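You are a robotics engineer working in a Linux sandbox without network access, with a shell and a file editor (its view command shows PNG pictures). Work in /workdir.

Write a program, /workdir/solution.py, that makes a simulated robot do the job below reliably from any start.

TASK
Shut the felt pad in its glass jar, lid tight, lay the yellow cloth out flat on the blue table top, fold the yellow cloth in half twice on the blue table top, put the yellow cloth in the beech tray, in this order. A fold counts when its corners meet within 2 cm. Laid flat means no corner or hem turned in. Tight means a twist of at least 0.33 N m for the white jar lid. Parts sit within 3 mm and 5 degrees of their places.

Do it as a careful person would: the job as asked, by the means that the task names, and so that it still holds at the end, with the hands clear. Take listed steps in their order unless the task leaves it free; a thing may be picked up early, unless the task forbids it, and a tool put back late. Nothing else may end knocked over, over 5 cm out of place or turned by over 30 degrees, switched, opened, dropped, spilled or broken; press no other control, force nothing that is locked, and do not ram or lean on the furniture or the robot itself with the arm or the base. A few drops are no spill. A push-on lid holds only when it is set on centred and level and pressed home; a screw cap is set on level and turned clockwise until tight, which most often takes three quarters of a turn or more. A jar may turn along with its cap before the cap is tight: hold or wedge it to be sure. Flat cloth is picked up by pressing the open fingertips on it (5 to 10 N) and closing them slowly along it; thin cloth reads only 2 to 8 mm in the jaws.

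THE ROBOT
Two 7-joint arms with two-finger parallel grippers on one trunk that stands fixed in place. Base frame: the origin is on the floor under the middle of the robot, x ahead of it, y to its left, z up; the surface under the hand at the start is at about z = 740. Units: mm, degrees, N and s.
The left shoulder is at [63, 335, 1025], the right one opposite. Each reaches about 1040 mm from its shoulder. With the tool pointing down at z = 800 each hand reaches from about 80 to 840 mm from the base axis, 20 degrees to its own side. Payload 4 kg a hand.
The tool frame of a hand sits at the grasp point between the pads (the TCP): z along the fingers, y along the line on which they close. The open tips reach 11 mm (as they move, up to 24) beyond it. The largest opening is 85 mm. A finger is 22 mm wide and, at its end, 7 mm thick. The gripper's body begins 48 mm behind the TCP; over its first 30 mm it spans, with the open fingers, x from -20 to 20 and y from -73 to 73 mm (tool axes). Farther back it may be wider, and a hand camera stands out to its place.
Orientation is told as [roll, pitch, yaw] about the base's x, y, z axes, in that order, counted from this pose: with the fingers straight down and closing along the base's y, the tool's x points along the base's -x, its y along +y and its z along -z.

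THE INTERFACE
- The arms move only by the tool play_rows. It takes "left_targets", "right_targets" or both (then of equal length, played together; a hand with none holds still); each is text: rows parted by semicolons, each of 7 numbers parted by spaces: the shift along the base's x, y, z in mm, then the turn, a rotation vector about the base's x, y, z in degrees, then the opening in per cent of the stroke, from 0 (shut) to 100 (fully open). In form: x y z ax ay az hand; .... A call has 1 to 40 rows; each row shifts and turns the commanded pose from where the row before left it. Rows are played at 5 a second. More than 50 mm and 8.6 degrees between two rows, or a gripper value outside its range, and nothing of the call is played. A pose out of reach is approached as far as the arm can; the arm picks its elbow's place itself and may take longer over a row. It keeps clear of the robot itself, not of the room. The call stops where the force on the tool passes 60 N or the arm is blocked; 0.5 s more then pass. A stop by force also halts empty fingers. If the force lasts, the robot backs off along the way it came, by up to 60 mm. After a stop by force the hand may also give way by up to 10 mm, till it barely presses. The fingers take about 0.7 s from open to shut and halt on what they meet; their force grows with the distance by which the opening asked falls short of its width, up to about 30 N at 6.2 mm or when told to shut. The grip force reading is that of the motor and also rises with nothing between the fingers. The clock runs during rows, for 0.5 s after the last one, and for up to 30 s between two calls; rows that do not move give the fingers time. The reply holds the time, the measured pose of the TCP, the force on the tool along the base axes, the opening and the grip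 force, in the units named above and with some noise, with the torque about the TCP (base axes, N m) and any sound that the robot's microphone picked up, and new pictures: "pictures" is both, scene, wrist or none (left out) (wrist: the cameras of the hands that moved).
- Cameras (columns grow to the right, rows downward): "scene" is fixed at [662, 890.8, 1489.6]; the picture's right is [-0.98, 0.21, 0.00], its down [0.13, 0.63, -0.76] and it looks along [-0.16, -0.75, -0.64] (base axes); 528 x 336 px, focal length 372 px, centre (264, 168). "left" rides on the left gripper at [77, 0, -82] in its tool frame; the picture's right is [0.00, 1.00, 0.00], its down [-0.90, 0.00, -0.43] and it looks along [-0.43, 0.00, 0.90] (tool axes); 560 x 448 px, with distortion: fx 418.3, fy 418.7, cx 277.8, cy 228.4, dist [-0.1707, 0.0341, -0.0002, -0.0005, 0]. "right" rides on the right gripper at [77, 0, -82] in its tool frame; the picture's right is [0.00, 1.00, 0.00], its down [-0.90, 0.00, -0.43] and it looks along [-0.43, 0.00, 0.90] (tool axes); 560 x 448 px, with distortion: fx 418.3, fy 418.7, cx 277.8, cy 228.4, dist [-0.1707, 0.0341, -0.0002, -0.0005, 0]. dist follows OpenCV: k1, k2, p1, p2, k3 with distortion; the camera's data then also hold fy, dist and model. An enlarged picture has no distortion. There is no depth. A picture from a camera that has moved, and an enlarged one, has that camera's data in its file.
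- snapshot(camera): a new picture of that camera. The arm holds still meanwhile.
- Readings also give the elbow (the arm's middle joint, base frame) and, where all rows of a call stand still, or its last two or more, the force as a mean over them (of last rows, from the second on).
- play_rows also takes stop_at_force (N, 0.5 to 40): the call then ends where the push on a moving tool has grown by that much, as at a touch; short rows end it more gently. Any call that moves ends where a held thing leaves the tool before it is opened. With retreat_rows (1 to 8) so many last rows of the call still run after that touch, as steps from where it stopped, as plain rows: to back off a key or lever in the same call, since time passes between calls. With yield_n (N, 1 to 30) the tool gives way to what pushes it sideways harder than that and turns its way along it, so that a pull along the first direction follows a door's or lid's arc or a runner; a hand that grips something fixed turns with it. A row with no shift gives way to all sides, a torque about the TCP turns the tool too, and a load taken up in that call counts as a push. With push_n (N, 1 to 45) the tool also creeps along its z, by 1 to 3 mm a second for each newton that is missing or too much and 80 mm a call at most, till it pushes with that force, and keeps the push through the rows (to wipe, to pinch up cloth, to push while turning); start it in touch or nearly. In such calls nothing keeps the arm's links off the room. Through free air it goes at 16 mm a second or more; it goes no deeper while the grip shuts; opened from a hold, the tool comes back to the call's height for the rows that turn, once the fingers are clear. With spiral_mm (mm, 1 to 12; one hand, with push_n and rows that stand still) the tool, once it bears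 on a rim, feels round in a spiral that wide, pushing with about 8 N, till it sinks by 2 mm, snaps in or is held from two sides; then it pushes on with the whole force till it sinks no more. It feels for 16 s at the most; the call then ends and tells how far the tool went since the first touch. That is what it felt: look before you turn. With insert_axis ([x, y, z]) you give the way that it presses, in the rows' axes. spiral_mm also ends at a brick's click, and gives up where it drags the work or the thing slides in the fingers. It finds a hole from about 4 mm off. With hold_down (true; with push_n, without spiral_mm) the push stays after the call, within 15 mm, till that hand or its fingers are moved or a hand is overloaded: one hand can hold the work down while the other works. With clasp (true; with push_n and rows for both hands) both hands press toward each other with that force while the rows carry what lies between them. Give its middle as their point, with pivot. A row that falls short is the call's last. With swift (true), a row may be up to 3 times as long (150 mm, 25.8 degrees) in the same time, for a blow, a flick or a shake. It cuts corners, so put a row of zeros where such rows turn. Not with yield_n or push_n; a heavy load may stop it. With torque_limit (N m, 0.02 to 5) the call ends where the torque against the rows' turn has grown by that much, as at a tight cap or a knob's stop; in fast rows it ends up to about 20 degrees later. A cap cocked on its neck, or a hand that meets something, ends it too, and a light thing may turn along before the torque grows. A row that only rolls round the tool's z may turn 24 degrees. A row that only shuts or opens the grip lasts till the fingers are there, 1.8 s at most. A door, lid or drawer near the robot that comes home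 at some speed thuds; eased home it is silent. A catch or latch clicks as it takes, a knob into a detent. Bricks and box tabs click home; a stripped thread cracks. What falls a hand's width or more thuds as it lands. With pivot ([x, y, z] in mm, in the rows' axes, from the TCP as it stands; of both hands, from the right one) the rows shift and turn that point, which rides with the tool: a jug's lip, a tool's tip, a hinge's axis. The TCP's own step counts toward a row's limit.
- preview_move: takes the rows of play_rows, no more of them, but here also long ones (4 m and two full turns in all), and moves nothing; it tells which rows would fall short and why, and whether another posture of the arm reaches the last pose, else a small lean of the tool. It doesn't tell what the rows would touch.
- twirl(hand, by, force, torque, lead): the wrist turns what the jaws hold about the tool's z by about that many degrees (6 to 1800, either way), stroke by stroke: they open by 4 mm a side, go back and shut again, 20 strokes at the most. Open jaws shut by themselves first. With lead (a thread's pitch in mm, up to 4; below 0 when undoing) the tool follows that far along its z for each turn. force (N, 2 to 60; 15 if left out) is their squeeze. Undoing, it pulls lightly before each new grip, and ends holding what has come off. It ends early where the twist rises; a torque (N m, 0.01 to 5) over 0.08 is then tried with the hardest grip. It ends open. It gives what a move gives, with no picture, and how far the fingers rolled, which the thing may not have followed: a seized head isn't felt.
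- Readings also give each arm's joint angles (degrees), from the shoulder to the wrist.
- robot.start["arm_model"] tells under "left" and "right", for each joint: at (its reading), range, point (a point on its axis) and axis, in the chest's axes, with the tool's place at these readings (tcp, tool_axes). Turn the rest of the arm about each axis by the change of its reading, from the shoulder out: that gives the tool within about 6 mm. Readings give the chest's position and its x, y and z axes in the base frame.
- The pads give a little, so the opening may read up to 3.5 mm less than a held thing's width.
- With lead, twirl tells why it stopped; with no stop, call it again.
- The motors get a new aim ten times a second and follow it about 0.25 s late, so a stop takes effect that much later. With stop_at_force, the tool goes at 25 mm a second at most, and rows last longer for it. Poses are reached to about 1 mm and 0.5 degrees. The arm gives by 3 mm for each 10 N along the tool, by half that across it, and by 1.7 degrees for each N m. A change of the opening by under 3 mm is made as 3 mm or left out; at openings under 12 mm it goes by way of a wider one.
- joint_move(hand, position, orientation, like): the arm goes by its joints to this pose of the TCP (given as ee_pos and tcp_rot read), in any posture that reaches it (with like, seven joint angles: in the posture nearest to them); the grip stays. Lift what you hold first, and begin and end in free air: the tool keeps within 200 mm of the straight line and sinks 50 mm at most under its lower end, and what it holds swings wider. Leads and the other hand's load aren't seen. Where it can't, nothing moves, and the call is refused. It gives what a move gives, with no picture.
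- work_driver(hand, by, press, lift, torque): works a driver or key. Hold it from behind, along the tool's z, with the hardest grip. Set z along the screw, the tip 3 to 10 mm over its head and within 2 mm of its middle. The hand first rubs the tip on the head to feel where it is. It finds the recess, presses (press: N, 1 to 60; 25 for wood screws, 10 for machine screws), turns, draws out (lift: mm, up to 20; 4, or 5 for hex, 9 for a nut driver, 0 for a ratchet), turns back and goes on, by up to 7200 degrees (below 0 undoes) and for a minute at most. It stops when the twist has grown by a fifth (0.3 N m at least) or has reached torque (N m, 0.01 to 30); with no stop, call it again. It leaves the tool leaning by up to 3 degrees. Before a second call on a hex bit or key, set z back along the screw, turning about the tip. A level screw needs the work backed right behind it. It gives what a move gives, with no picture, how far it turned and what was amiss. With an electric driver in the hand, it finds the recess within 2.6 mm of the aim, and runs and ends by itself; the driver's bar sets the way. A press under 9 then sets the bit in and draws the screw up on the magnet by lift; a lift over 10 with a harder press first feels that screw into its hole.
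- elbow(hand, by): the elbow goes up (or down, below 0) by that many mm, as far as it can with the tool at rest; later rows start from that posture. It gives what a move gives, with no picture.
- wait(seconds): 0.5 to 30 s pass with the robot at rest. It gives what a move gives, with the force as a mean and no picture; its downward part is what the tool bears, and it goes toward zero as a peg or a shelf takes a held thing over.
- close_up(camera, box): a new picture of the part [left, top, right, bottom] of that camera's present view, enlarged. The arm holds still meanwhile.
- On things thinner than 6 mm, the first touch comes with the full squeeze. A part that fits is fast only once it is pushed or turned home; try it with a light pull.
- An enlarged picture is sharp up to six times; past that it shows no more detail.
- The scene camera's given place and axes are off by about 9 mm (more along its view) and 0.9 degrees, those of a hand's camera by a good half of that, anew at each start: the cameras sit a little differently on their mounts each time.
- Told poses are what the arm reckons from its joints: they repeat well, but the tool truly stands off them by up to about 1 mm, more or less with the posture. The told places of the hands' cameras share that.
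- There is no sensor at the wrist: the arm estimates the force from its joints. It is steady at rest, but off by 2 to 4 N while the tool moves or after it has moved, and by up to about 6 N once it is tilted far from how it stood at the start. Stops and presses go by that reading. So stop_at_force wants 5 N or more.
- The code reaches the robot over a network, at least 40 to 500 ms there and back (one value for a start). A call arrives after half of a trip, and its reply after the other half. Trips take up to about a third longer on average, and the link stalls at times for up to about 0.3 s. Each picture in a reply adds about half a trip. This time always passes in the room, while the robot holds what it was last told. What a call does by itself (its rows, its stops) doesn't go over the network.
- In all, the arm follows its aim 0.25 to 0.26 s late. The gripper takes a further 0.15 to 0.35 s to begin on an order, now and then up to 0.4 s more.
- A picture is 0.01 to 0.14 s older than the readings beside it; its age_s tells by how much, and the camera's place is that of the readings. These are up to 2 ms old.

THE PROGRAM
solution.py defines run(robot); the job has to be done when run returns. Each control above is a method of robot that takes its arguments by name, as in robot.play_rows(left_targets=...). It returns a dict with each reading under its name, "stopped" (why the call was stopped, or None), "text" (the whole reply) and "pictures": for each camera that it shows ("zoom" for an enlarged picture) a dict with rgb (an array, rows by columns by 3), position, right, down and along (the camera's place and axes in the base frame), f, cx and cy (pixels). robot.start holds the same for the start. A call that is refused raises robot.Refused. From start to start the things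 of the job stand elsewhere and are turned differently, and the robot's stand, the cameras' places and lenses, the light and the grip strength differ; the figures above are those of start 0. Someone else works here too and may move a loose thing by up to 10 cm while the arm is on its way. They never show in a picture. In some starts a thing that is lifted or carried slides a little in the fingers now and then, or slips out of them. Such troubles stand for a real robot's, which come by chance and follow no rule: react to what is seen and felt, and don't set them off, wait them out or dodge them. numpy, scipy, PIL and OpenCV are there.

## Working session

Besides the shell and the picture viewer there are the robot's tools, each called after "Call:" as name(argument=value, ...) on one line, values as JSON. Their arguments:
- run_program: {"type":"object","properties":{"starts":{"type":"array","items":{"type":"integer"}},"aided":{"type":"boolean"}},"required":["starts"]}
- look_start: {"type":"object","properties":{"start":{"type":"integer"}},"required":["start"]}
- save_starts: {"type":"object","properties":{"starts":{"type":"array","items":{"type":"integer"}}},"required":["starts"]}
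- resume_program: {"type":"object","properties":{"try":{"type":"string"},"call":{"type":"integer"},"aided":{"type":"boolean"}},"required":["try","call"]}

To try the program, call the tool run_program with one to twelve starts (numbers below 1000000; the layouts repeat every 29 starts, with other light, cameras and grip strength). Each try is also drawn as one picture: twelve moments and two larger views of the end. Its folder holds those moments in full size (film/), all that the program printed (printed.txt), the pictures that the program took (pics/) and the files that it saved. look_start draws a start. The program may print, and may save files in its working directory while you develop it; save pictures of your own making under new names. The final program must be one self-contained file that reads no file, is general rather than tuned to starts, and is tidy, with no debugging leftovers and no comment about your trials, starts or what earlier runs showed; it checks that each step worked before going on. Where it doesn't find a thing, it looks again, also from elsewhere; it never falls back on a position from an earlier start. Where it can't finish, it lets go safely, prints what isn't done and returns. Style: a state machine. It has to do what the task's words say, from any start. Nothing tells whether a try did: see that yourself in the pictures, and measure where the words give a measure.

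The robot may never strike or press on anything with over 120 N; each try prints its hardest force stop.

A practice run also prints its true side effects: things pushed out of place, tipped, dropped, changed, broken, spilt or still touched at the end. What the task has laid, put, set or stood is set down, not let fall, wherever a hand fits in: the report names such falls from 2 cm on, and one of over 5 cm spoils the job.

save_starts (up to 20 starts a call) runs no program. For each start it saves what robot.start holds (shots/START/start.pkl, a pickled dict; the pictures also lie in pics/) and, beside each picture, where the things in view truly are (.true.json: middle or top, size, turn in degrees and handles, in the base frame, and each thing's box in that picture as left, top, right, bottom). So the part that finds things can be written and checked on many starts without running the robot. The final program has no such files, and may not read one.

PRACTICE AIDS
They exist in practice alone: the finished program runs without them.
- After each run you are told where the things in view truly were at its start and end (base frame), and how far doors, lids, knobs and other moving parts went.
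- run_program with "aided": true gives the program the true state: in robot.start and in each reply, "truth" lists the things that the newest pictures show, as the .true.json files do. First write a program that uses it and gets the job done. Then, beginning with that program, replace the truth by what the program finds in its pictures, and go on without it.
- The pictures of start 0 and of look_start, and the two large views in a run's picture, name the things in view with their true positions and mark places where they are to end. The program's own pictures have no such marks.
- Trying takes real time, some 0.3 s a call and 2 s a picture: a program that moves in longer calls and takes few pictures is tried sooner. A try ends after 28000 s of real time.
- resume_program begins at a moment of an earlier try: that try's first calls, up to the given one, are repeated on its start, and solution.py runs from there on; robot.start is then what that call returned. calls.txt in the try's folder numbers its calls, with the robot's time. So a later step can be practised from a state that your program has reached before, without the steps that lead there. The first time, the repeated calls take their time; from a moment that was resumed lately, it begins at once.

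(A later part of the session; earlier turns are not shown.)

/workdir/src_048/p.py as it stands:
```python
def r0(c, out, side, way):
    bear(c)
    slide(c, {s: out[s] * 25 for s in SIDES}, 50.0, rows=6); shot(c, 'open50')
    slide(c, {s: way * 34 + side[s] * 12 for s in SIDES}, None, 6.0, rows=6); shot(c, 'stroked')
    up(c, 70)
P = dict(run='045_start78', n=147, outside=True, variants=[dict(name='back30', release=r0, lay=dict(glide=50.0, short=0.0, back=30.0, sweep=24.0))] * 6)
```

```bash
cd /workdir && cat src/h_job.py src/a_base.py
```

```text
# ---------------------------------------------------------------- the job

class Job:
    """The state machine. Each state does one step, checks it, and names the next state."""

    TRIES = {"begin": 3, "search": 8, "calibrate": 4, "stand_jar": 8, "free_things": 4, "pad": 8, "lid": 8, "tighten": 5,
             "park": 4, "flatten": 60, "second_fold": 8, "tug": 8, "stow": 6, "check": 8}

    def __init__(self, robot):
        self.cell = Cell(robot)
        self.cloth = ClothWork(self.cell)
        self.jar = None
        self.calibrated = []
        self.swept = False
        self.tries = dict.fromkeys(self.TRIES, 0)
        self.to_do = ["the pad is not in the jar", "the lid is not tight", "the cloth has not lain flat",
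                      "the cloth is not folded twice", "the cloth is not in the tray"]

    def run(self, state="begin"):
        while state and self.tries[state] < self.TRIES[state]:
            self.tries[state] += 1
            try:
                state = getattr(self, state)()
            except Trouble as trouble:
                print(f"{state}: {trouble}")
                self.make_safe()
                state = self.after_trouble(state)
        self.make_safe()
        print("Not done: " + "; ".join(self.to_do) if self.to_do else "The job is done.")

    def make_safe(self):
        try:
            self.cell.let_go()
        except Trouble as trouble:
            print(f"letting go: {trouble}")

    def after_trouble(self, state):
        if state in ("calibrate", "stand_jar", "free_things", "pad", "lid", "tighten", "park"):
            return "search"
        return state

    def done(self, text):
        if text in self.to_do:
            self.to_do.remove(text)

    def begin(self):
        self.cell.find_top()
        for side in sorted(SIDES, key=lambda side: -abs(self.cell.top.rest(side).heading)):
            self.cell.arms.swing(side, self.cell.top.rest(side))
        self.cell.find_top()
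        return "search"

    def search(self):
        cell = self.cell
        shut = SHUT_JAR in cell.places
        if not cell.search((SHUT_JAR,) if shut else (JAR, PAD, LID)):
            if not cell.tray or not cell.outline or not cell.places:
                raise Trouble("not all the things show")
            return "free_things"
        self.jar = self.jar or JarWork(cell)
        if shut:
            return "tighten" if "the lid is not tight" in self.to_do else "park"
        return "calibrate" if not self.calibrated else "stand_jar"

    def calibrate(self):
        side = OTHER[self.jar.hand] if self.calibrated else self.jar.hand
        self.cell.calibrate(side, known=bool(self.calibrated))
        self.calibrated.append(side)
        return "pad" if len(self.calibrated) == 2 else "stand_jar"

    def stand_jar(self):
        if not self.jar.stand_jar(JAR):
            return "free_things"
        return "pad" if len(self.calibrated) == 2 else "calibrate"

    def free_things(self):
        outline = self.cloth.look()
        self.cloth.shove(outline)
        return "search"

    def pad(self):
        if not self.jar.pad_is_in():
            if not self.jar.fetch(PAD):
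                return "free_things"
            self.jar.put_pad_in()
            return "pad"
        self.done("the pad is not in the jar")
        del self.cell.places[PAD]
        return "lid"

    def lid(self):
        if not self.jar.fetch(LID):
            return "free_things"
        self.jar.screw_lid_on()
        return "tighten"

    def tighten(self):
        if not self.jar.stand_jar(SHUT_JAR):
            return "free_things"
        if not self.jar.tighten(0.6 if self.tries["tighten"] < 3 else 0.48):
            return "tighten"
        self.done("the lid is not tight")
        return "park"

    def park(self):
        return "flatten" if self.jar.park() else "free_things"

    def flatten(self):
        outline = self.cloth.look()
        if is_flat(outline) and self.cell.top.margin(outline.points) > 0.0:
            self.done("the cloth has not lain flat")
            if self.cloth.fold(outline, (0, 1), None, bias=3.0):
                return "second_fold"
        elif dog_ears(outline) and not self.swept:
            self.swept = True
            self.cloth.sweep(dog_ears(outline), outline)
            return "flatten"
        self.swept = False
        self.cloth.spread_out(outline)
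        return "flatten"

    def second_fold(self):
        outline = self.cloth.look(TOP + 4.0)
        if fold_miss(outline, *self.cloth.size) > 40.0 or not self.cloth.fold(outline, (0,), self.cloth.crease, bias=5.0):
            return "flatten"
        return "tug"

    def tug(self):
        outline = self.cloth.look(TOP + 7.0)
        if fold_miss(outline, *self.cloth.size) > 40.0:
            return "flatten"
        self.cloth.tow(outline, tugs)
        return "stow"

    def stow(self):
        self.cell.look_at_tray()
        outline = self.cloth.look(TOP + 7.0)
        if fold_miss(outline, *self.cloth.size) > 40.0:
            return "flatten"
        return "check" if self.cloth.tow(outline, partial(tows, self.cell.top, self.cell.tray)) else "flatten"

    def check(self):
        outline = self.cloth.look(TRAY_FLOOR + 7.0)
        if self.cell.tray.margin(outline.points) < 2.0 or fold_miss(outline, *self.cloth.size) > 40.0:
            return "flatten"
        self.done("the cloth is not folded twice")
        self.done("the cloth is not in the tray")
        return None


def run(robot):
    Job(robot).run()
"""Shut the pad in its jar, lay the cloth flat, fold it twice and put it in the tray."""
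import heapq
import itertools
from dataclasses import dataclass, field, replace
from functools import cached_property, lru_cache, partial

import cv2
import numpy as np
from scipy import ndimage
from scipy.optimize import least_squares
from scipy.spatial.distance import cdist
from scipy.spatial.transform import Rotation

SIDES = ("left", "right")
OTHER = {"left": "right", "right": "left"}
SHOULDER = {"left": np.array([63.0, 335.0, 1025.0]), "right": np.array([63.0, -335.0, 1025.0])}
UPPER_ARM, FOREARM, WRIST = 420.8, 314.3, 309.5
STROKE = 85.0
TOP = 740.0
TRAVEL = TOP + 150.0
CAMERA = np.array([77.0, 0.0, -82.0])
UP = np.array([0.0, 0.0, 1.0])
DOWN = [0.0, 0.0, -1.0]
BLUE_TINTS = np.array([-0.28, -0.38])
TRAY_RIM, TRAY_FLOOR, TRAY_HALF = TOP + 35.0, TOP + 6.0, np.array([130.0, 125.0])
TOP_HALF = np.array([500.0, 232.0])
CLOTH = np.array([376.0, 347.0])

# Balls (x, y, z, radius) in the tool frame that enclose a hand and its camera.
HAND = np.array([[0, 0, 8, 16], [0, 45, -55, 28], [0, -45, -55, 28], [0, 0, -125, 42], [-38, 0, -105, 24],
                 [80, 0, -100, 24], [55, 22, -155, 30], [55, -22, -155, 30], [0, 0, -220, 46],
                 [0, 0, -WRIST, 52]], float)
RADII = np.concatenate([HAND[:, 3], [76.0], np.full(9, 60.0)])  # with those round the shoulder and the links
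STAND = np.array([165.0, 470.0, 890.0])  # the front, the ends and the top of the plate that the arms stand on
POST = 45.0  # the room to be left round the robot's middle


class Trouble(Exception):
    """A step did not work; the state machine decides how to go on."""


# ---------------------------------------------------------------- geometry

def norm(v):
    return float(np.linalg.norm(v))


def unit(v):
    return np.asarray(v, float) / max(norm(v), 1e-9)


def wrap(angle):
    return (angle + 180.0) % 360.0 - 180.0


def bearing(v):
    return float(np.degrees(np.arctan2(v[1], v[0])))


def ray(angle):
    return np.array([np.cos(np.radians(angle)), np.sin(np.radians(angle))])


def left_of(v):
    return np.array([-v[1], v[0]])


def turned(v, angle):
    c, s = ray(angle)
    return c * np.asarray(v) + s * left_of(v)


def at(xy, z):
    return np.array([xy[0], xy[1], z], float)


def tip_length(gap):
    """How far the fingertips stand beyond the TCP at this opening."""
    return float(np.interp(gap, [0, 25, 40, 58, 72, 85], [24, 23.4, 22, 19, 15.5, 11]))


def leaning(lean):
    return cv2.Rodrigues(np.radians([lean[1], -lean[0], 0.0]))[0]


@lru_cache(maxsize=50000)
def tool_axes(heading, *lean):
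    c, s = ray(heading)
    return leaning(lean) @ np.array([[c, s, 0.0], [s, -c, 0.0], [0.0, 0.0, -1.0]])


@dataclass
class Pose:
    """TCP place, bearing of the camera side, the way (degrees) that the fingers lean from straight down,
    and how much the pose is disliked where there is a choice."""
    p: np.ndarray
    heading: float
    lean: np.ndarray = (0.0, 0.0)
    cost: float = 0.0

    def __post_init__(self):
        self.p, self.lean = np.array(self.p, float), np.array(self.lean, float)

    @property
    def axes(self):
        return tool_axes(float(self.heading), *self.lean.tolist())

    @staticmethod
    def of(p, axes):
        z = axes[:, 2]
        lean = np.degrees(np.arctan2(norm(z[:2]), -z[2])) * unit(z[:2])
        return Pose(p, bearing((leaning(lean).T @ axes)[:, 0]), lean)

    def shifted(self, d):
        return replace(self, p=self.p + d)

    def raised(self, dz):
        return self.shifted(UP * dz)

    def carrying(self, local):
        """The pose that puts this point of the tool, and not the TCP, at the place."""
        return self.shifted(-self.axes @ local)


def read_pose(reply, side):
    turn = Rotation.from_euler("xyz", reply[side + "_tcp_rot"], degrees=True).as_matrix()
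    return Pose.of(reply[side + "_ee_pos"], turn @ np.diag([-1.0, 1.0, -1.0]))


def azimuth(side, p):
    return bearing(np.asarray(p)[:2] - SHOULDER[side][:2])


def spin(side, pose):
    return wrap(pose.heading - azimuth(side, pose.p))


def turn_about(a, b, axis):
    return np.degrees(np.arctan2((np.cross(a, b) * axis).sum(-1), (a * b).sum(-1)))


def units(vectors):
    return vectors / np.maximum(np.linalg.norm(vectors, axis=-1, keepdims=True), 1e-9)


def postures(side, poses):
    """For each pose, with the elbow up: whether the arm reaches it, its joint angles, and balls that enclose it."""
    p, axes = np.array([pose.p for pose in poses]), np.array([pose.axes for pose in poses])
    span = p - WRIST * axes[:, :, 2] - SHOULDER[side]
    d = np.linalg.norm(span, axis=1, keepdims=True)
    along = np.clip((UPPER_ARM ** 2 - FOREARM ** 2 + d * d) / (2 * d), 0.0, UPPER_ARM)
    upper = span / d * along + units(UP - span * span[:, 2:] / d ** 2) * np.sqrt(UPPER_ARM ** 2 - along ** 2)
    fore = units(span - upper)
    hinge = units(np.cross(UP, span))
    bend = units(np.cross(fore, axes[:, :, 2]))
    bend[(bend * hinge).sum(1) < -0.3] *= -1.0
    mirror = 1.0 if side == "left" else -1.0
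    joints = np.column_stack([
        -mirror * np.degrees(np.arctan2(span[:, 1], span[:, 0])), turn_about(UP, upper, hinge), np.zeros(len(p)),
        turn_about(upper, fore, hinge), mirror * turn_about(hinge, bend, fore), turn_about(fore, axes[:, :, 2], bend),
        mirror * turn_about(-bend, axes[:, :, 1], axes[:, :, 2])])
    reached = (d[:, 0] > 255.0) & (d[:, 0] < 722.0) & (np.abs(joints[:, [0, 5, 6]]) < [125.0, 110.0, 160.0]).all(1)
    links = [SHOULDER[side] + upper * part for part in (0.0, 0.2, 0.4, 0.6, 0.8, 1.0)]
    links += [SHOULDER[side] + upper + (span - upper) * part for part in (0.2, 0.4, 0.6, 0.8)]
    centres = np.concatenate([p[:, None] + np.einsum("nij,kj->nki", axes, HAND[:, :3]), np.stack(links, 1)], 1)
    return reached, joints, centres


def arm_gaps(left, right, tips=True):
    """The gap between the two arms, for each pairing of their sets of balls; with or without the fingertips."""
    apart = cdist(left.reshape(-1, 3), right.reshape(-1, 3)).reshape(len(left), len(RADII), len(right), len(RADII))
    skip = 0 if tips else 1
    return (apart - RADII[:, None, None] - RADII)[:, skip:, :, skip:].min(axis=(1, 3))


@dataclass
class Patch:
    """A level rectangle with the axes u and v."""
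    centre: np.ndarray
    u: np.ndarray
    half: np.ndarray

    @property
    def v(self):
        return left_of(self.u)

    def point(self, u, v):
        return self.centre + u * self.u + v * self.v

    @property
    def corners(self):
        return np.array([self.point(*self.half * signs) for signs in ((-1, -1), (1, -1), (1, 1), (-1, 1))])

    def local(self, xy):
        return (np.asarray(xy, float)[..., :2] - self.centre) @ np.array([self.u, self.v]).T

    def margin(self, xy):
        """How far inside of the edges the outermost of these points lies."""
        return float((self.half - np.abs(self.local(xy))).min())

    def grid(self, step, border=0.0):
        """Places all over it, in columns along u and rows along v."""
        u, v = np.meshgrid(*(np.arange(-size, size + 1e-6, step) for size in self.half + border))
        return self.centre + u[..., None] * self.u + v[..., None] * self.v

    @staticmethod
    def around(points):
        """The smallest one round the points, with u along its longer side."""
        centre, size, angle = cv2.minAreaRect(np.asarray(points, np.float32))
        return Patch(np.array(centre), ray(angle + 90.0 * (size[0] < size[1])), np.array([max(size), min(size)]) / 2)


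@dataclass
class Table(Patch):
    """The blue top: u runs along it to the right, v away from the robot, where a wall stands behind it.
    What the hands have to keep off is given as upright cylinders: x, y, top, radius."""
    things: np.ndarray = field(default_factory=lambda: np.zeros((0, 4)))

    @staticmethod
    def around(points):
        top = Patch.around(points)
        return Table(top.centre, top.u if top.v @ top.centre > 0 else -top.u, top.half)

    def room(self, centres, radii):
        """For each set of balls, its distance from the nearest of the things."""
        if not len(self.things):
            return np.full(len(centres), np.inf)
        beside = cdist(centres.reshape(-1, 3)[:, :2], self.things[:, :2]).reshape(*centres.shape[:2], -1) - self.things[:, 3]
        above = centres[:, :, 2:] - self.things[:, 2]
        return (np.hypot(np.maximum(beside, 0.0), np.maximum(above, 0.0)) - radii[:, None]).min(axis=(1, 2))

    def possible(self, side, poses, gap=0.0):
        """Those of the poses that the arm reaches without touching anything, the cheapest first, and the balls for each."""
        if not poses:
            return [], []
        reached, joints, balls = postures(side, poses)
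        off_wall = (self.local(balls)[:, :, 1] + RADII).max(1) < self.half[1] + 6.0
        off_top = (balls[:, 1:, 2] - RADII[1:]).min(1) > TOP + 2.0
        off_stand = ((np.dstack([balls[:, :, 0], np.abs(balls[:, :, 1]), balls[:, :, 2]]) - STAND).max(2) > RADII).all(1)
        off_post = (np.linalg.norm(balls[:, :, :2], axis=2) > RADII + POST).all(1)
        kept = np.flatnonzero(reached & off_wall & off_top & off_stand & off_post)
        if not len(kept):
            return [], []
        fingers = np.array([[0.0, k * (gap / 2 + out), tip_length(gap) - back] for k in (-1, 1) for out, back in ((2, 9), (10, 36))])
        centres = np.array([poses[i].p + fingers @ poses[i].axes.T for i in kept])
        room = self.room(np.concatenate([centres, balls[kept, 1:len(HAND)]], 1),
                         np.concatenate([[10.0, 15.0, 10.0, 15.0], HAND[1:, 3]]))
        costs = np.maximum(0.0, 20.0 - room) + np.maximum(0.0, 38.0 - joints[kept, 3])
        found = [(replace(poses[i], cost=poses[i].cost + cost), i) for i, cost, free in zip(kept, costs, room) if free > 1.0]
        found.sort(key=lambda item: item[0].cost)
        return [pose for pose, _ in found], balls[[i for _, i in found]]

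    def rest(self, side):
        """Where an arm waits, out to its own side."""
        out = 1.0 if side == "left" else -1.0
        way = out * (25.0 + 1.3 * max(0.0, out * bearing(self.v)))
        return Pose(at(SHOULDER[side][:2] + 390.0 * ray(way), 1060.0), way)

    def first(self, side, poses, gap=0.0):
        """The cheapest possible one of the poses, with the other arm at rest; or None."""
        poses, balls = self.possible(side, list(poses), gap)
        resting = postures(OTHER[side], [self.rest(OTHER[side])])[2]
        return next((pose for pose, arm in zip(poses, balls) if arm_gaps(arm[None], resting)[0, 0] > 20.0), None)

    def clear(self, side, pose):
        """The pose taken up and back to where the hand can travel and turn."""
        back = max(0.0, self.local(pose.p)[1] - self.half[1] + 150.0)
        pose = pose.shifted(at(-back * self.v, max(0.0, TRAVEL - pose.p[2])))
        span = pose.p - WRIST * pose.axes[:, 2] - SHOULDER[side]
        return pose.shifted(at(-unit(span[:2]) * 1.2 * max(0.0, norm(span) - 712.0), 0.0))

    def way(self, side, start, goal, gap=STROKE):
        """The steps from one pose to another by way of free air."""
        return [Step(self.clear(side, start)), Step(self.clear(side, goal), gap), Step(goal)]

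    def choose(self, offers, gap=0.0, apart=12.0):
        """Of the poses on offer for one or both hands, the cheapest possible that keep the arms apart; or None."""
        if len(offers) == 1:
            found = {side: self.first(side, poses, gap) for side, poses in offers.items()}
            return found if all(found.values()) else None
        found = {side: self.possible(side, poses, gap) for side, poses in offers.items()}
        if not all(poses for poses, _ in found.values()):
            return None
        (left, left_balls), (right, right_balls) = ((found[side][0][:24], found[side][1][:24]) for side in SIDES)
        gaps = arm_gaps(left_balls, right_balls)
        cost = np.add.outer([pose.cost for pose in left], [pose.cost for pose in right])
        cost = cost + 0.6 * np.clip(apart + 30.0 - gaps, 0.0, None) + 1e6 * (gaps < apart)
        i, j = np.unravel_index(cost.argmin(), cost.shape)
        return None if cost[i, j] >= 1e6 else {"left": left[i], "right": right[j]}


# ---------------------------------------------------------------- motion

@dataclass
class Step:
    """A straight stretch of a hand's way. No pose: stand still. No gap: keep the grip."""
    pose: Pose = None
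    gap: float = None
    speed: float = 230.0
    rows: int = 1
    ramp: bool = False


def rows_between(start, goal, swing, first_gap, last_gap, count):
    """Rows of shift, turn and opening (mm) from one pose to another, the heading changing by `swing`."""
    rows, axes = [], start.axes
    for part in np.arange(1, count + 1) / count:
        tool = Pose(goal.p, start.heading + swing * part, start.lean + (goal.lean - start.lean) * part).axes
        rows.append([*(goal.p - start.p) / count, *Rotation.from_matrix(tool @ axes.T).as_rotvec(degrees=True),
                     first_gap + (last_gap - first_gap) * part])
        axes = tool
    return rows


def targets(rows, part):
    """A part of each hand's rows as the robot takes them."""
    def text(row):
        return " ".join(f"{x:.3f}" for x in (*row[:6], np.clip(100.0 * row[6] / STROKE, 0.0, 100.0)))

    return {side + "_targets": "; ".join(map(text, rows[side][part])) for side in rows}


class Arms:
    """Plays ways of one or both hands as rows, and keeps the newest readings."""

    def __init__(self, robot):
        self.robot = robot
        self.reply = robot.start
        self.asked = {side: STROKE for side in SIDES}

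    def pose(self, side):
        return read_pose(self.reply, side)

    def gap(self, side):
        return self.reply[side + "_finger_gap"]

    def grip(self, side):
        return self.reply[side + "_grasp_force"]

    def force(self, side):
        return np.array(self.reply[side + "_contact_force"], float)

    def call(self, control, **arguments):
        try:
            reply = getattr(self.robot, control)(**arguments)
        except self.robot.Refused as refusal:
            raise Trouble(f"{control} was refused: {refusal}")
        if "left_ee_pos" in reply:
            self.reply = reply
        return reply

    def play(self, ways, pictures="none", **options):
        """Plays lists of steps, side by side; returns why the robot stopped early, or None."""
        rows = self._rows(ways)
        self.asked.update({side: rows[side][-1][-1] for side in ways})
        total = len(next(iter(rows.values())))
        for first in range(0, total, 40):
            reply = self.call("play_rows", pictures=pictures if first + 40 >= total else "none",
                              **targets(rows, slice(first, first + 40)), **options)
            if reply["stopped"]:
                return reply["stopped"]
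        return None

    def can_play(self, ways):
        """Asks the robot whether its arms could go these ways from where they stand."""
        try:
            return "fall short" not in self.call("preview_move", **targets(self._rows(ways, coarse=True), slice(40)))["text"]
        except Trouble:
            return False

    def _rows(self, ways, coarse=False):
        now = {side: (self.pose(side), self._spin(side), self.asked[side]) for side in ways}
        rows = {side: [] for side in ways}
        for steps in itertools.zip_longest(*ways.values(), fillvalue=Step()):
            stretches, count = {}, 1
            for side, step in zip(ways, steps):
                start, start_spin, gap = now[side]
                goal = step.pose or start
                now[side] = (goal, spin(side, goal) if step.pose else start_spin, gap if step.gap is None else step.gap)
                swing = wrap(azimuth(side, goal.p) - azimuth(side, start.p)) + now[side][1] - start_spin
                turn = np.hypot(swing, norm(goal.lean - start.lean))
                wanted = turn / 45.0 if coarse else max(step.rows, norm(goal.p - start.p) / (step.speed / 5), turn / 7.6)
                count = max(count, int(np.ceil(wanted - 1e-6)))
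                stretches[side] = (start, goal, swing, gap if step.ramp else now[side][2], now[side][2])
            for side in ways:
                rows[side] += rows_between(*stretches[side], count)
        return rows

    def _spin(self, side):
        """The hand's heading from its arm's azimuth, counted on the side that the last joint stands on."""
        pose = self.pose(side)
        joint = self.reply[side + "_joint angles"][6] * (-1.0 if side == "left" else 1.0)
        return joint + wrap(spin(side, pose) - joint)

    def go(self, ways, tolerance=6.0, **options):
        """Plays the ways through free air and makes sure that the hands got to their ends."""
        stopped = self.play(ways, **options)
        goals = {side: [step for step in way if step.pose][-1:] for side, way in ways.items()}
        goals = {side: way for side, way in goals.items() if way}
        if not stopped and self._miss(goals) > tolerance:
            stopped = self.play(goals, **options)
        if stopped or self._miss(goals) > tolerance:
            raise Trouble(stopped or "a hand fell short of its aim")

    def _miss(self, goals):
        misses = [max(norm(way[0].pose.p - self.pose(side).p),
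                      np.degrees(Rotation.from_matrix(way[0].pose.axes @ self.pose(side).axes.T).magnitude()))
                  for side, way in goals.items()]
        return max(misses, default=0.0)

    def swing(self, side, pose):
        """Goes to a pose in free air by the joints, ending with the elbow up."""
        angles = Rotation.from_matrix(pose.axes @ np.diag([-1.0, 1.0, -1.0])).as_euler("xyz", degrees=True)
        self.call("joint_move", hand=side, position=pose.p.round(1).tolist(), orientation=angles.round(2).tolist(),
                  like=postures(side, [pose])[1][0].round(1).tolist())
```

```bash
cd /workdir && cat src/dev.py src/exp13.py src/p.py src/exp12.py; cat tools/f2.py
```

```text
# ================================================================ dev only
import os, time, json, pickle, sys, traceback
LOG = open('log.txt', 'w')
START = int(os.path.basename(os.getcwd()).split('start')[-1]) if 'start' in os.path.basename(os.getcwd()) else -1
np.set_printoptions(precision=1, suppress=True, linewidth=200)
def log(*a): print(*a, file=LOG, flush=True)
class Enough(BaseException): pass
class Spy:
    def __init__(s, robot):
        s._r = robot; s.start = robot.start; s.Refused = robot.Refused; s.n = 0; s.truth = {}; s.t0 = time.time(); s.clock = 0
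        s._see(robot.start)
    def _see(s, r):
        for x in r.get('truth') or []: s.truth[x['name']] = x
    def __getattr__(s, name):
        def f(**k):
            s.n += 1
            who = '<'.join([fr.name for fr in traceback.extract_stack()[::-1] if fr.name not in ('f', 'w', 'call', 'play', 'go', 'can_play', '<genexpr>', '<listcomp>', '<dictcomp>')][:2])
            opt = {a: b for a, b in k.items() if not a.endswith('_targets') and (a, b) != ('pictures', 'none') and a != 'insert_axis'}
            try: r = getattr(s._r, name)(**k)
            except s.Refused as e:
                log(f'[{s.n}] {name} {who} {opt} REFUSED {e}'); s.n -= 1; raise
            if name == 'preview_move':
                if 'fall short' in r['text']: log(f'[{s.n}] PREVIEW {who}', r['text'].replace('\n', ' | ').replace('hand would fall short', '').replace('; another posture of the arm reaches the last pose', '')[:230])
                return r
            s._see(r); s.clock = r.get('clock') or s.clock
            hands = [h for h in SIDES if h + '_targets' in k or k.get('hand') == h]
            n = max([k[h + '_targets'].count(';') + 1 for h in SIDES if h + '_targets' in k], default=0)
            o = f"[{s.n}] {r.get('clock')}s {name if name != 'play_rows' else str(n) + 'r'} {who} {opt if opt and name != 'joint_move' else ''}"
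            if 'left_ee_pos' in r:
                for h in hands:
                    P = read_pose(r, h)
                    o += f" |{h[0]} {P.p} h{P.heading:.0f} l{P.lean.round().astype(int)} F{np.array(r[h+'_contact_force'])} Mz{r[h+'_moment'][2]} gap {r[h+'_finger_gap']}/{r[h+'_grasp_force']:.0f}"
            extra = [l for l in r['text'].split('\n') if l.strip() and not l.startswith(('left_', 'right_', 'clock', 'chest', 'taken')) and 'joints allow' not in l]
            if extra and name not in ('snapshot', 'close_up'): o += '\n      ! ' + ' | '.join(extra)[:260]
            log(o)
            return r
        return f
SPY = None; REC = []; JOB = None
LIMIT = float(os.environ.get('LIMIT', 0)) or None
def tcloth():
    c = SPY.truth.get('yellow cloth')
    if not c: return None
    q = np.array(c['own_corners']); d = cdist(q, q)
    return f"open {c['lies_open']} top {c['top_z']} q {q.astype(int).tolist()} sides {[int(d[i, (i + 1) % 4]) for i in range(4)]} diag {int(d[0, 2])},{int(d[1, 3])}"
def tthing(n):
    t = SPY.truth.get(n)
    return t and f"{n[-3:]} {t['centre']} yaw {t['yaw']} tilt {t['tilt']}"
NAMES = {'jar': 'glass jar', 'pad': 'felt pad', 'lid': 'white jar lid', 'shut jar': 'white jar lid'}
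def hook(owner, name, after=None, before=None):
    f = owner[name] if isinstance(owner, dict) else getattr(owner, name)
    def w(*a, **k):
        if before: before(*a, **k)
        r = f(*a, **k)
        if after: after(r, *a, **k)
        return r
    if isinstance(owner, dict): owner[name] = w
    else: setattr(owner, name, w)
def rec(kind, **k):
    REC.append(dict(kind=kind, n=SPY.n, clock=SPY.clock, truth=dict(SPY.truth), **k)); pickle.dump(REC, open('rec.pkl', 'wb'))
def err(disc, xy):
    t = SPY.truth.get(NAMES[disc.name]); return t and (xy - np.array(t['centre'][:2]))
LAST = {}
def _view(r, cell, cam): LAST['view'] = dict(picture=r.picture, mount=cell.mounts[cam].copy(), cast=np.array(cell.casts[cam]), cam=cam)
def _look(o, cloth, *a):
    c = o.corners(); T = cloth.cell.top
    log(f'  LOOK share {o.share:.3f} whole {o.whole} flat {is_flat(o)} sides {sides_of(c).round()} miss {cloth.size and round(fold_miss(o, *cloth.size))} TRUE', tcloth())
    px = View(LAST['view']['picture'], LAST['view']['mount']).pixels(np.column_stack([o.points, np.full(len(o.points), TOP)]))
    box = np.clip([*px.min(0) - 25, *px.max(0) + 25], 0, [560, 448, 560, 448]).astype(int).tolist()
    zoom = SPY.close_up(camera=LAST['view']['cam'], box=box)['pictures']['zoom']
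    rec('look', zoom=zoom, points=o.points, view=LAST['view'], top=(T.centre, T.u, T.half), trail=cloth.trail, size=cloth.size, crease=cloth.crease, tray=(cloth.cell.tray.centre, cloth.cell.tray.u))
def _pinch(cloth, p):
    T = cloth.cell.top; fold = not next(iter(p.carry.holds.values())).gather
    log('  PLAN', f"fold {fold} span {p.carry.span:.0f}->{p.lay.span} cost {p.cost:.0f} turn {p.carry.turn:.0f} way {wrap(bearing(p.lane.way)-bearing(T.u)):.0f} edge {T.local(p.lane.edge).astype(int)}",
        ' '.join(f"{s[0]}{T.local(h.point).astype(int)} cl{wrap(bearing(h.closing)-bearing(T.u)):.0f} tilt{norm(h.lean):.0f}" for s, h in p.carry.holds.items()))
    rec('plan', holds={s: (h.point, h.closing) for s, h in p.carry.holds.items()}, edge=p.lane.edge, way=p.lane.way, fold=fold, span=p.lay.span, lay=(p.lay.glide, p.lay.back, p.lay.smooth), variant=VARIANT.get('name'), cost=p.cost, turn=p.carry.turn)
BASE = 0
def plain(x):
    import dataclasses
    if isinstance(x, Disc): return ('Disc', x.name)
    if dataclasses.is_dataclass(x): return ('DC', type(x).__name__, {f.name: plain(getattr(x, f.name)) for f in dataclasses.fields(x)})
    if isinstance(x, dict): return {plain(k): plain(v) for k, v in x.items()}
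    return x
def fancy(x):
    if isinstance(x, tuple) and len(x) and isinstance(x[0], str) and x[0] == 'Disc': return {d.name: d for d in SHOWN}[x[1]]
    if isinstance(x, tuple) and len(x) and isinstance(x[0], str) and x[0] == 'DC': return globals()[x[1]](**fancy(x[2]))
    if isinstance(x, dict): return {fancy(k): fancy(v) for k, v in x.items()}
    return x
STATES = {}
def save_state(job, name):
    import copy
    own = lambda o, skip: {k: v for k, v in vars(o).items() if k not in skip}
    STATES[SPY.n + BASE] = copy.deepcopy(plain(dict(state=name, cell=own(job.cell, ('arms',)), asked=job.cell.arms.asked, hand=job.jar and job.jar.hand,
                         cloth=own(job.cloth, ('cell', 'arms')), job=own(job, ('cell', 'cloth', 'jar')))))
    pickle.dump(STATES, open('states.pkl', 'wb'))
def load_state(robot, run, n):
    global BASE
    BASE = n; S = fancy(pickle.load(open(f'/workdir/runs/{run}/states.pkl', 'rb'))[n]); job = Job(robot)
    vars(job.cell).update(S['cell']); vars(job.cloth).update(S['cloth']); vars(job).update(S['job']); job.cell.arms.asked = S['asked']
    job.tries = dict.fromkeys(Job.TRIES, 0)
    if S['hand']: job.jar = JarWork(job.cell); job.jar.hand = S['hand']
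    return job, S['state']
def _state(name):
    def before(job):
        log(f'STATE {name} n={SPY.n + BASE} t={SPY.clock} real={time.time() - SPY.t0:.0f}')
        save_state(job, name)
        if STOP(name, SPY.clock): raise Enough()
    return before
STOP = lambda name, clock: clock > 660
for _n in Job.TRIES:
    if hasattr(Job, _n): hook(Job, _n, before=_state(_n))
hook(Cell, 'view', _view)
hook(Cell, 'search', lambda r, c, discs: log('  SEARCH', r, 'top', c.top.centre, f'{bearing(c.top.u):.1f}', c.top.half, 'tray', c.tray and (c.tray.centre, round(bearing(c.tray.u))), (SPY.truth.get('beech tray') or {}).get('centre'), (SPY.truth.get('beech tray') or {}).get('yaw'), {d.name: err(d, xy) for d, xy in c.places.items()}))
hook(globals(), 'find_disc', lambda r, v, d, t, near=None, within=130., least=1., tray=None: within < 30 and log(f'  DISC {d.name} within {within} score {r[1]:.2f} err', err(d, r[0])))
hook(Cell, 'spot', lambda r, c, d, *a: log(f'  SPOT {d.name} gone {r:.1f} err', err(d, c.places[d]), *[tthing(n) for n in ('glass jar', 'white jar lid') if d is SHUT_JAR]))
hook(Cell, 'calibrate', lambda r, c, side, known: log('  CAL', side, c.mounts[side][:3], np.array2string(c.mounts[side][3:], precision=2), 'err', err(JAR, c.places[JAR])))
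hook(ClothWork, 'look', _look)
hook(ClothWork, 'lay_down', before=_pinch)
hook(globals(), 'routes_to_tow', lambda r, T, o, cr, f: log('  STOW', len(r), r and (list(r[0][0]), len(r[0][1]), 'turn', round(wrap(bearing(r[0][2]) - bearing(cr))))))
hook(ClothWork, 'sweep', before=lambda c, cs, o: (log('  SWEEP', len(cs), [round(o.depth(x.point)) for x in cs]), rec('sweep', at=[x.point for x in cs])))
hook(ClothWork, 'stretch', lambda r, c, p: log(f'  STRETCH {p.carry.span:.0f} -> {p.carry.span * p.carry.spread:.0f}'))
def _follow(r, c, route, speed, pictures='none'):
    if PEEK and (c.size or not c.arms.asked): SPY.snapshot(camera='scene'); log('     now', tcloth())
PEEK = False
hook(ClothWork, 'follow', _follow)
_print = print
def print(*a, **k):
    _print(*a, **k)
    if 'file' not in k: _print('PRINT', *a, file=LOG, flush=True)
_run = run
def main(robot): _run(robot)
def run(robot):
    global SPY
    SPY = Spy(robot)
    try: main(SPY)
    except Enough: log('ENOUGH')
    except Exception: log(traceback.format_exc()); print('EXC')
    log('END', SPY.clock, f'real {time.time() - SPY.t0:.0f}')

STOP = lambda name, clock: name in ('flatten', 'stow') or name == 'tug' and not P.get('tug') and (JOB.cloth.look(TOP + 7.) and True)
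KK = [0]
def PEEKAT(c, tag):
    A = c.arms
    if tag in P.get('pics', ()):
        ims = [SPY.snapshot(camera=s)['pictures'][s]['rgb'][:, :, ::-1] for s in SIDES]
        cv2.imwrite(f'my_{KK[0]:02d}_{tag}.png', np.vstack(ims)); KK[0] += 1
    else: SPY.snapshot(camera='scene')
    log('   now', tag, *[f"{s[0]} {A.gap(s)}/{A.grip(s):.0f}" for s in SIDES], tcloth())
def main(robot):
    global JOB
    JOB, state = load_state(robot, P['run'], P['n'])
    globals().update(P.get('set', {})); VARIANT.update(P.get('var', {}))
    JOB.run(state)
_pk = PEEKAT
def PEEKAT(c, tag):
    _pk(c, tag)
    if tag == P.get('until'): raise Enough()
P = dict(run='028_start3', n=174, pics=('on','peeled','pressed','half','shut','hung'))

RNG = np.random.default_rng(START)
A_ = dict(glide=45.0, short=16.0, back=0.0, smooth=12.0, ahead=6.0)
VARS = [dict(name='o7p36', corner=dict(outer=7.0), lay=dict(A_, pitch=36.0)),
        dict(name='o14p36', corner=dict(outer=14.0), lay=dict(A_, pitch=36.0)),
        dict(name='o14p0', corner=dict(outer=14.0), lay=dict(A_, glide=55.0, short=10.0, back=6.0)),
        dict(name='o12a90', corner=dict(outer=12.0, angle=90.0, inset=12.0), lay=dict(A_, pitch=24.0))]
VARS[3]['corner'].update(outer=12.0, inset=13.0)
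FOLD2 = [dict(graze=8.0, drags=(180.0, 140.0, 100.0)), dict(graze=0.1, drags=(90.0, 50.0))]
VARIANT['fold2'] = FOLD2[START % 3 == 0]
T_FOLD, T_END = 800, 960
STOP = lambda name, clock: name == 'stow' or name == 'flatten' and (clock > T_END or MODE.get('folded'))
MODE = {}
def PEEKAT(c, tag):
    if tag not in MODE.get('tags', ()): return
    ims = [SPY.snapshot(camera=s)['pictures'][s]['rgb'][:, :, ::-1] for s in SIDES]
    cv2.imwrite(f'my_{SPY.n:03d}_{tag}_{MODE["name"]}.png', np.vstack(ims)); log('   now', tag, tcloth())
def kinds(O):
    q = np.array(SPY.truth['yellow cloth']['own_corners'], float); out = []; tips = O.tips()
    for p in q:
        dt = np.linalg.norm(O.points[tips] - p[:2], axis=1)
        out.append('ok' if dt.min() < 8 and abs(O.angle(tips[dt.argmin()]) - 90) < 25 else 'up' if p[2] >= 745 else 'under')
    return q, out
_choices = spreading_choices
def spreading_choices(outline, table, trail):
    q, kind = kinds(outline)
    for worth, corners, slack in _choices(outline, table, trail):
        good = sum(k == 'ok' and norm(p[:2] - c.point) < 15 for c in corners for p, k in zip(q, kind))
        yield worth + (1.5 * good if worth > 2.4 and outline.share > 0.75 else 0), corners, slack
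def _flatten(job):
    c = job.cloth; O = c.look(); log('  KINDS', kinds(O)[1])
    if SPY.clock > T_FOLD and O.share > 0.96:
        MODE.update(tags=(), name='f1')
        if c.fold(O, (0, 1), None, bias=3.0):
            MODE.update(tags=('hung', 'grazed', 'glide'), name='f2', folded=True); return 'second_fold'
    if dog_ears(O) and 'up' in kinds(O)[1] and not job.swept:
        job.swept = True; MODE.update(tags=()); c.sweep(dog_ears(O), O); return 'flatten'
    job.swept = False; c.shares = c.shares[-3:] if O.share < 0.85 else []
    V = VARS[RNG.integers(len(VARS))]
    if O.share <= 0.7: V = VARS[0]
    VARIANT.update(V); MODE.update(tags=('glide', 'landed', 'opened') if O.share > 0.8 else (), name=V['name'])
    c.spread_out(O)
    return 'flatten'
Job.flatten = _flatten; hook(Job, 'flatten', before=_state('flatten'))
hook(Job, 'tug', before=lambda job: MODE.update(tags=()))
import re,sys,glob,numpy as np
from scipy.spatial.distance import pdist
for d in sorted(sum([glob.glob(f'/workdir/runs/{a}*') for a in sys.argv[1:]],[])):
    print(d.split('/')[-1]); way=None; U=None
    for l in open(d+'/log.txt'):
        if 'PLAN' in l: print(l[:150].rstrip())
        elif l.startswith('PRINT') or 'PREVIEW' in l or 'Traceback' in l or l.startswith('END'): print(l[:200].rstrip())
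        elif 'squeeze<' in l: print('     sq',re.findall(r'gap (\S+)',l))
        elif 'follow<' in l and '|' in l: print('     fo',re.findall(r'\|(\w \[.*?\]) (h\S+ l\[.*?\])',l))
        elif (' now ' in l or 'LOOK' in l) and ' q [' in l:
            q=np.array(eval(re.search(r'q (\[\[.*\]\])',l)[1]),float)
            print('  ',l.split('open')[0].strip()[:80] if 'opened' not in l else 'opened',q.astype(int).tolist(),'max %.0f'%pdist(q).max())
```

```bash
cd /workdir && cat src/c_shape.py src/e_cell.py; ls runs | tail -30; cat shots/3/*scene*.true.json 2>/dev/null | head -120
```

```text
def find_tray(view, table):
    """The tray by its rim, or None if it does not show whole."""
    xy = table.grid(2.0, 30.0)
    wood = ndimage.binary_fill_holes(view.sample(view.wooden, xy, TRAY_RIM) > 0.5)
    found = blobs(cv2.morphologyEx(wood.astype(np.uint8), cv2.MORPH_OPEN,
                                   cv2.getStructuringElement(cv2.MORPH_ELLIPSE, (31, 31))))
    tray = Patch.around(xy[found[0][:, 1], found[0][:, 0]]) if found else None
    return replace(tray, half=TRAY_HALF) if tray and np.abs(tray.half - TRAY_HALF).max() < 15.0 else None


@dataclass
class Corner:
    """A place on the cloth's outline to take it by: the way along the line to be held, the way into the cloth,
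    and the best angle between the latter and the line on which the fingers close. The fingers stand `inset` along
    that line, the outer one `outer` into the cloth. An `exact` pinch can't be turned or shifted to fit."""
    point: np.ndarray
    along: np.ndarray
    inward: np.ndarray
    angle: float = 0.0
    inset: float = 9.0
    outer: float = 7.0
    exact: bool = False
    loose: bool = False
    roll: float = 0.0


@dataclass
class Outline:
    """The cloth's outline, anticlockwise at steps of 2 mm, and whether all of it showed."""
    points: np.ndarray
    whole: bool = True

    @staticmethod
    def through(points, whole=True):
        points = np.vstack([points, points[:1]])
        lengths = np.concatenate([[0.0], np.cumsum(np.linalg.norm(np.diff(points, axis=0), axis=1))])
        marks = np.arange(0.0, lengths[-1], 2.0)
        return Outline(np.column_stack([np.interp(marks, lengths, points[:, k]) for k in (0, 1)]), whole)

    @staticmethod
    def find(view, table, level=TOP + 2.0):
        xy = table.grid(1.0, 60.0)
        yellow = ndimage.binary_closing(view.yellow, iterations=2)
        yellow &= ndimage.binary_dilation(ndimage.binary_erosion(yellow, iterations=2), iterations=5)
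        found = blobs(view.sample(yellow, xy, level) > 0.5, least=2500)
        if not found:
            return None
        rows, columns = found[0][::-1, 1], found[0][::-1, 0]
        hidden = view.sample(ndimage.binary_dilation(view.hidden, iterations=3), xy[rows, columns][None], level)[0] > 0
        on_top = (np.abs(table.local(xy[rows, columns])) < table.half - 8.0).all(1)
        points = ndimage.gaussian_filter1d(xy[rows, columns], 1.2, axis=0, mode="wrap")
        return Outline.through(points, not (hidden & on_top).any())

    @property
    def share(self):
        """The part of the cloth's full area that the outline encloses."""
        return cv2.contourArea(self.points.astype(np.float32)) / CLOTH.prod()

    @property
    def middle(self):
        moments = cv2.moments(self.points.astype(np.float32))
        return np.array([moments["m10"], moments["m01"]]) / moments["m00"]

    def depth(self, xy):
        """How far inside of the outline a place lies."""
        return cv2.pointPolygonTest(self.points.astype(np.float32), (float(xy[0]), float(xy[1])), True)

    def stretch(self, index, sense, start, end):
        """The points from start to end mm on from the index, forward (sense 1) or back (sense -1)."""
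        return self.points[(index + sense * np.arange(int(start / 2), int(end / 2) + 1)) % len(self.points)]

    def way(self, index, sense, start=6.0, end=36.0):
        """The way that the outline takes from the index."""
        run = self.stretch(index, sense, start, end)
        return unit(run[len(run) // 2:].mean(0) - run[:len(run) // 2].mean(0))

    def angle(self, index):
        """The inner angle of the outline at the index."""
        return (bearing(self.way(index, -1)) - bearing(self.way(index, 1))) % 360.0

    def tips(self):
        """The indices of the outline's outer corners."""
        before, after = self.points - np.roll(self.points, 7, 0), np.roll(self.points, -7, 0) - self.points
        turns = wrap(np.degrees(np.arctan2(after[:, 1], after[:, 0]) - np.arctan2(before[:, 1], before[:, 0])))
        return np.flatnonzero((turns > 26.0) & (turns == ndimage.maximum_filter1d(turns, 17, mode="wrap")))

    def straight(self, index, sense):
        """For how many mm the outline runs on from the index without a bend."""
        run = self.stretch(index, sense, 0.0, 410.0) - self.points[index]
        bows = np.abs(run @ left_of(units(run).T)) * (np.arange(len(run))[:, None] <= np.arange(len(run)))
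        bent = bows.max(0) > 4.0 + 0.035 * np.linalg.norm(run, axis=1)
        return 2.0 * (np.argmax(bent) - 1 if bent.any() else len(run) - 1)

    def corner(self, first, second):
        """The corner that points out between two ways at right angles, by the stretches of outline next to it."""
        index = int((self.points @ (first + second)).argmax())
        near = self.stretch(index, 1, -40.0, 40.0)
        return first * np.percentile(near @ first, 88) + second * np.percentile(near @ second, 88)

    def corners(self):
        """The four corners of a roughly square-cornered outline, anticlockwise, starting with a long side."""
        box = Patch.around(self.points)
        return np.array([self.corner(box.u * i, box.v * j) for i, j in ((-1, -1), (1, -1), (1, 1), (-1, 1))])


def sides_of(corners):
    return np.linalg.norm(np.roll(corners, -1, 0) - corners, axis=1)


def side_corners(corners, k):
    """The two corners of the side from the k-th corner of a rectangle to the next."""
    along = unit(corners[(k + 1) % 4] - corners[k])
    return [Corner(corners[k], along, left_of(along)), Corner(corners[(k + 1) % 4], -along, left_of(along))]


# ---------------------------------------------------------------- looking about

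def view_offers(side, target, distance, spin_by=0.0, aim=(17.0, 0.0), slant=0.0):
    """Poses from which the hand's camera sees the target, as nearly `slant` from straight above as may be."""
    way = azimuth(side, target)
    for angle in np.arange(-16.0, 57.0, 8.0):
        down, out = ray(angle)
        lean = ray(way) * angle + turned(np.array(aim), way + spin_by)
        if norm(lean) < 66.0:
            yield Pose(target - distance * at(ray(way) * out, -down), way + spin_by, lean, abs(angle - slant)).carrying(CAMERA)


class Cell:
    """The arms and cameras, and what is known of the top and the things on it."""

    def __init__(self, robot):
        self.arms = Arms(robot)
        self.mounts = {camera: np.zeros(6) for camera in SIDES + ("scene",)}
        self.casts = {camera: np.zeros(2) for camera in self.mounts}
        self.top = self.tray = self.outline = None
        self.blue, self.places = [], {}

    def table(self, without=(), cloth=False):
        """The top with the things that the hands have to keep off."""
        things = [[*xy, TOP + disc.height, disc.radius] for disc, xy in self.places.items() if disc not in without]
        if self.tray:
            rim = Outline.through(replace(self.tray, half=self.tray.half - 4.0).corners).points[::8]
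            things += [[*xy, TRAY_RIM, 7.0] for xy in rim]
        if cloth and self.outline:
            spots = np.vstack([self.outline.points[::7], Patch.around(self.outline.points).grid(25.0).reshape(-1, 2)])
            depths = [self.outline.depth(xy) for xy in spots]
            things += [[*xy, TOP + min(25.0 + 1.2 * depth, 85.0), min(depth, 17.0) + 1.0]
                       for xy, depth in zip(spots, depths) if depth > -1.0]
        return replace(self.top, things=np.reshape(things, (-1, 4)))

    def nearer(self, xy):
        return min(SIDES, key=lambda side: norm(xy - SHOULDER[side][:2]))

    def view(self, camera):
        """The camera's picture from the newest reply, or else a new one."""
        picture = (self.arms.reply.get("pictures") or {}).get(camera)
        if picture is None:
            picture = self.arms.call("snapshot", camera=camera)["pictures"][camera]
        cast = View(picture, cast=self.casts[camera]).colour_cast()
        if cast is not None:
            self.casts[camera] = cast
        return View(picture, self.mounts[camera], self.casts[camera])

    def away(self, side):
        return norm(self.arms.pose(side).p - self.top.rest(side).p) > 20.0

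    def retire(self, sides=SIDES):
        """Takes these hands to rest: together, or else one by one, if need be by the joints."""
        arms = self.arms
        ways = {side: self.top.way(side, arms.pose(side), self.top.rest(side)) for side in sides if self.away(side)}
        if ways and arms.can_play(ways):
            return arms.go(ways, tolerance=15.0)
        for side in sorted(ways, key=lambda side: not arms.can_play({side: ways[side]})):
            if arms.can_play({side: ways[side]}):
                arms.go({side: ways[side]}, tolerance=15.0)
            else:
                arms.swing(side, self.top.rest(side))

    def travel(self, goals, gap=STROKE, pictures="none"):
        """Takes empty hands to their goals, and any other to rest. Tells whether there was a way."""
        for _ in range(2):
            ways = {side: self.top.way(side, self.arms.pose(side), goals.get(side) or self.top.rest(side), gap) + [Step(rows=2)]
                    for side in SIDES if side in goals or self.away(side)}
            if self.arms.can_play(ways):
                self.arms.go(ways, pictures=pictures)
                return True
            self.retire()
        return False

    def look(self, side, target, distance, **how):
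        """The view of a hand's camera on the target from this far or a little more; None if the hand can't get there."""
        for further in (0.0, 70.0, 140.0, 210.0):
            pose = self.table().first(side, view_offers(side, target, distance + further, **how))
            if pose and pose.p[2] > TOP + 120.0 and self.travel({side: pose}, pictures="wrist"):
                return self.view(side)
        return None

    def find_top(self):
        """A first idea of the blue top, from the fixed camera; the arms may hide parts of it, each time others."""
        view = self.view("scene")
        self.blue += [view.ground(blob, TOP) for blob in blobs(ndimage.binary_opening(view.blue), least=600)[:2]]
        if not self.blue:
            raise Trouble("the blue top does not show")
        fits = (Table.around(np.vstack(parts)) for count in (1, 2, 3) for parts in itertools.combinations(self.blue, count))
        self.top = min(fits, key=lambda top: norm(top.half - TOP_HALF))

    def survey(self, shift=0.0):
        """Looks over the whole top, and measures it and the tray. Returns the views."""
        views = []
        for part in (0.5, 0.0, -0.55):
            xy = self.top.point(part * self.top.half[0] + shift, 0.0)
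            views.append(self.look(self.nearer(xy), at(xy, TOP), 620.0, slant=8.0 + abs(shift) / 8.0))
        views = list(filter(None, views))
        if len(views) < 2:
            raise Trouble("the top can't be looked over")
        edges = [view.ground(blob, TOP) for view in views for blob in blobs(ndimage.binary_opening(view.blue, iterations=2), 1500)]
        self.top = Table.around(np.vstack([edge for edge in edges if self.top.margin(edge.mean(0)) > 0.0]))
        self.tray = next(filter(None, (find_tray(view, self.top) for view in views)), self.tray)
        outlines = list(filter(None, (Outline.find(view, self.top) for view in views)))
        self.outline = max(outlines, key=lambda outline: (outline.whole, outline.share), default=None)
        return views

    def search(self, discs):
        """Looks for these things all over the top, from other places each time, till all have shown."""
        for shift in (0.0, -110.0, 110.0):
            views = self.survey(shift)
            found = {disc: max((find_disc(view, disc, self.top, tray=self.tray) for view in views), key=lambda hit: hit[1])
                     for disc in discs}
            self.places = {disc: xy for disc, (xy, score) in found.items() if score > SHOWN[disc]}
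            if len(self.places) == len(discs) and self.tray:
                return True
        return False

    def spot(self, disc, view):
        """Looks for the thing near its last place; notes and returns how far it has gone, or raises Trouble."""
        xy, score = find_disc(view, disc, self.top, self.places[disc]) if view else (None, 0.0)
        if score < SHOWN[disc]:
            raise Trouble(f"the {disc.name} does not show where it was")
        gone, self.places[disc] = norm(xy - self.places[disc]), xy
        return gone

    def calibrate(self, side, known):
        """Finds how the hand's camera truly sits, from views of the jar's rim; `known`: the jar's place is known well."""
        sights = []
        for distance, spin_by, aim in ((520.0, 0.0, (12.0, 20.0)), (520.0, 0.0, (12.0, -20.0)), (230.0, -60.0, (8.0, -12.0)),
                                       (230.0, 0.0, (34.0, 0.0)), (230.0, 60.0, (8.0, 12.0))):
            view = self.look(side, at(self.places[JAR], JAR.level), distance, spin_by=spin_by, aim=aim)
            if view is None:
                continue
            guesses = [View(view.picture, np.array([0.0, 0.0, forward, 0.0, 0.0, 0.0]), view.cast) for forward in range(-24, 25, 8)]
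            (xy, score), view = max(((find_disc(guess, JAR, self.top, self.places[JAR], 40.0), guess) for guess in guesses),
                                    key=lambda hit: hit[0][1])
            if score > SHOWN[JAR]:
                rim = at(xy, JAR.level)
                sights.append((view.picture, view.pixels(rim), 0.5 + norm(rim - view.position) / 700.0))

        def misfit(x):
            misses = [(View(picture, x[:6]).ground(pixel, JAR.level)[0] - self.places[JAR] - x[6:]) / spread
                      for picture, pixel, spread in sights]
            return np.concatenate(misses + [x[:3] / [3.5, 3.5, 7.0], x[3:6] / 0.4, x[6:] / (1.0 if known else 30.0)])

        fit = least_squares(misfit, np.zeros(8))
        if len(sights) >= (2 if known else 3) and np.abs(fit.fun[:-8]).max() < 3.5:
            self.mounts[side], self.places[JAR] = fit.x[:6], self.places[JAR] + fit.x[6:]
        elif not known:
            raise Trouble(f"the views of the jar from the {side} hand do not agree")

    def look_at_cloth(self, near, level):
        """The cloth's whole outline, seen from above; it is looked for round `near` first."""
        side, best = self.nearer(near), None
        for hand, distance, spin_by in ((side, 620.0, 0.0), (side, 680.0, 0.0), (side, 680.0, 40.0), (OTHER[side], 680.0, 0.0)):
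            view = self.look(hand, at(near, TOP), distance, spin_by=spin_by, aim=(20.0, 0.0), slant=8.0)
            outline = view and Outline.find(view, self.top, level)
            if outline:
                best, near = outline, Patch.around(outline.points).centre
                if outline.whole:
                    break
        if best is None:
            self.survey()
            best = self.outline
        if best is None:
            raise Trouble("the cloth does not show")
        self.outline = best
        return best

    def look_at_tray(self):
        view = self.look(self.nearer(self.tray.centre), at(self.tray.centre, TOP), 560.0, slant=8.0)
        tray = view and find_tray(view, self.top)
        if tray:
            self.tray = tray
        else:
            self.survey()

    def let_go(self):
        """Sets down whatever the hands may hold, opens them and takes them up."""
        arms = self.arms
        shut = [side for side in SIDES if arms.asked[side] < arms.gap(side) - 1.0]
        if shut and self.top:
            inward = max(60.0 - self.top.half[1] - self.top.local(arms.pose(side).p)[1] for side in shut)
            if inward > 45.0:
                arms.play({side: [Step(arms.pose(side).shifted(at(self.top.v * (inward + 60.0), 0.0)), speed=100.0)] for side in shut})
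            for side in shut:
                pose = arms.pose(side)
                arms.play({side: [Step(pose.raised(min(0.0, TOP + 27.0 - pose.p[2])), speed=100.0)]}, stop_at_force=7.0)
        arms.play({side: [Step(gap=min(STROKE, max(arms.gap(side) + 22.0, PINCH)), rows=5, ramp=True)] for side in SIDES})
        low = [side for side in SIDES if arms.pose(side).p[2] < TRAVEL]
        if low:
            arms.play({side: [Step(arms.pose(side).shifted(-45.0 * arms.pose(side).axes[:, 2] + 10.0 * UP), speed=100.0),
                              Step(arms.pose(side).shifted(-45.0 * arms.pose(side).axes[:, 2] + 110.0 * UP))] for side in low})
045_start67
045_start71
045_start72
045_start73
045_start74
045_start75
045_start76
045_start77
045_start78
045_start80
045_start82
046_start78
047_start78
048_start71
048_start72
048_start73
048_start75
048_start76
048_start77
048_start78
048_start79
048_start81
048_start83
048_start84
048_start85
049_start3
050_start3
051_start3
052_start3
053_start3
```

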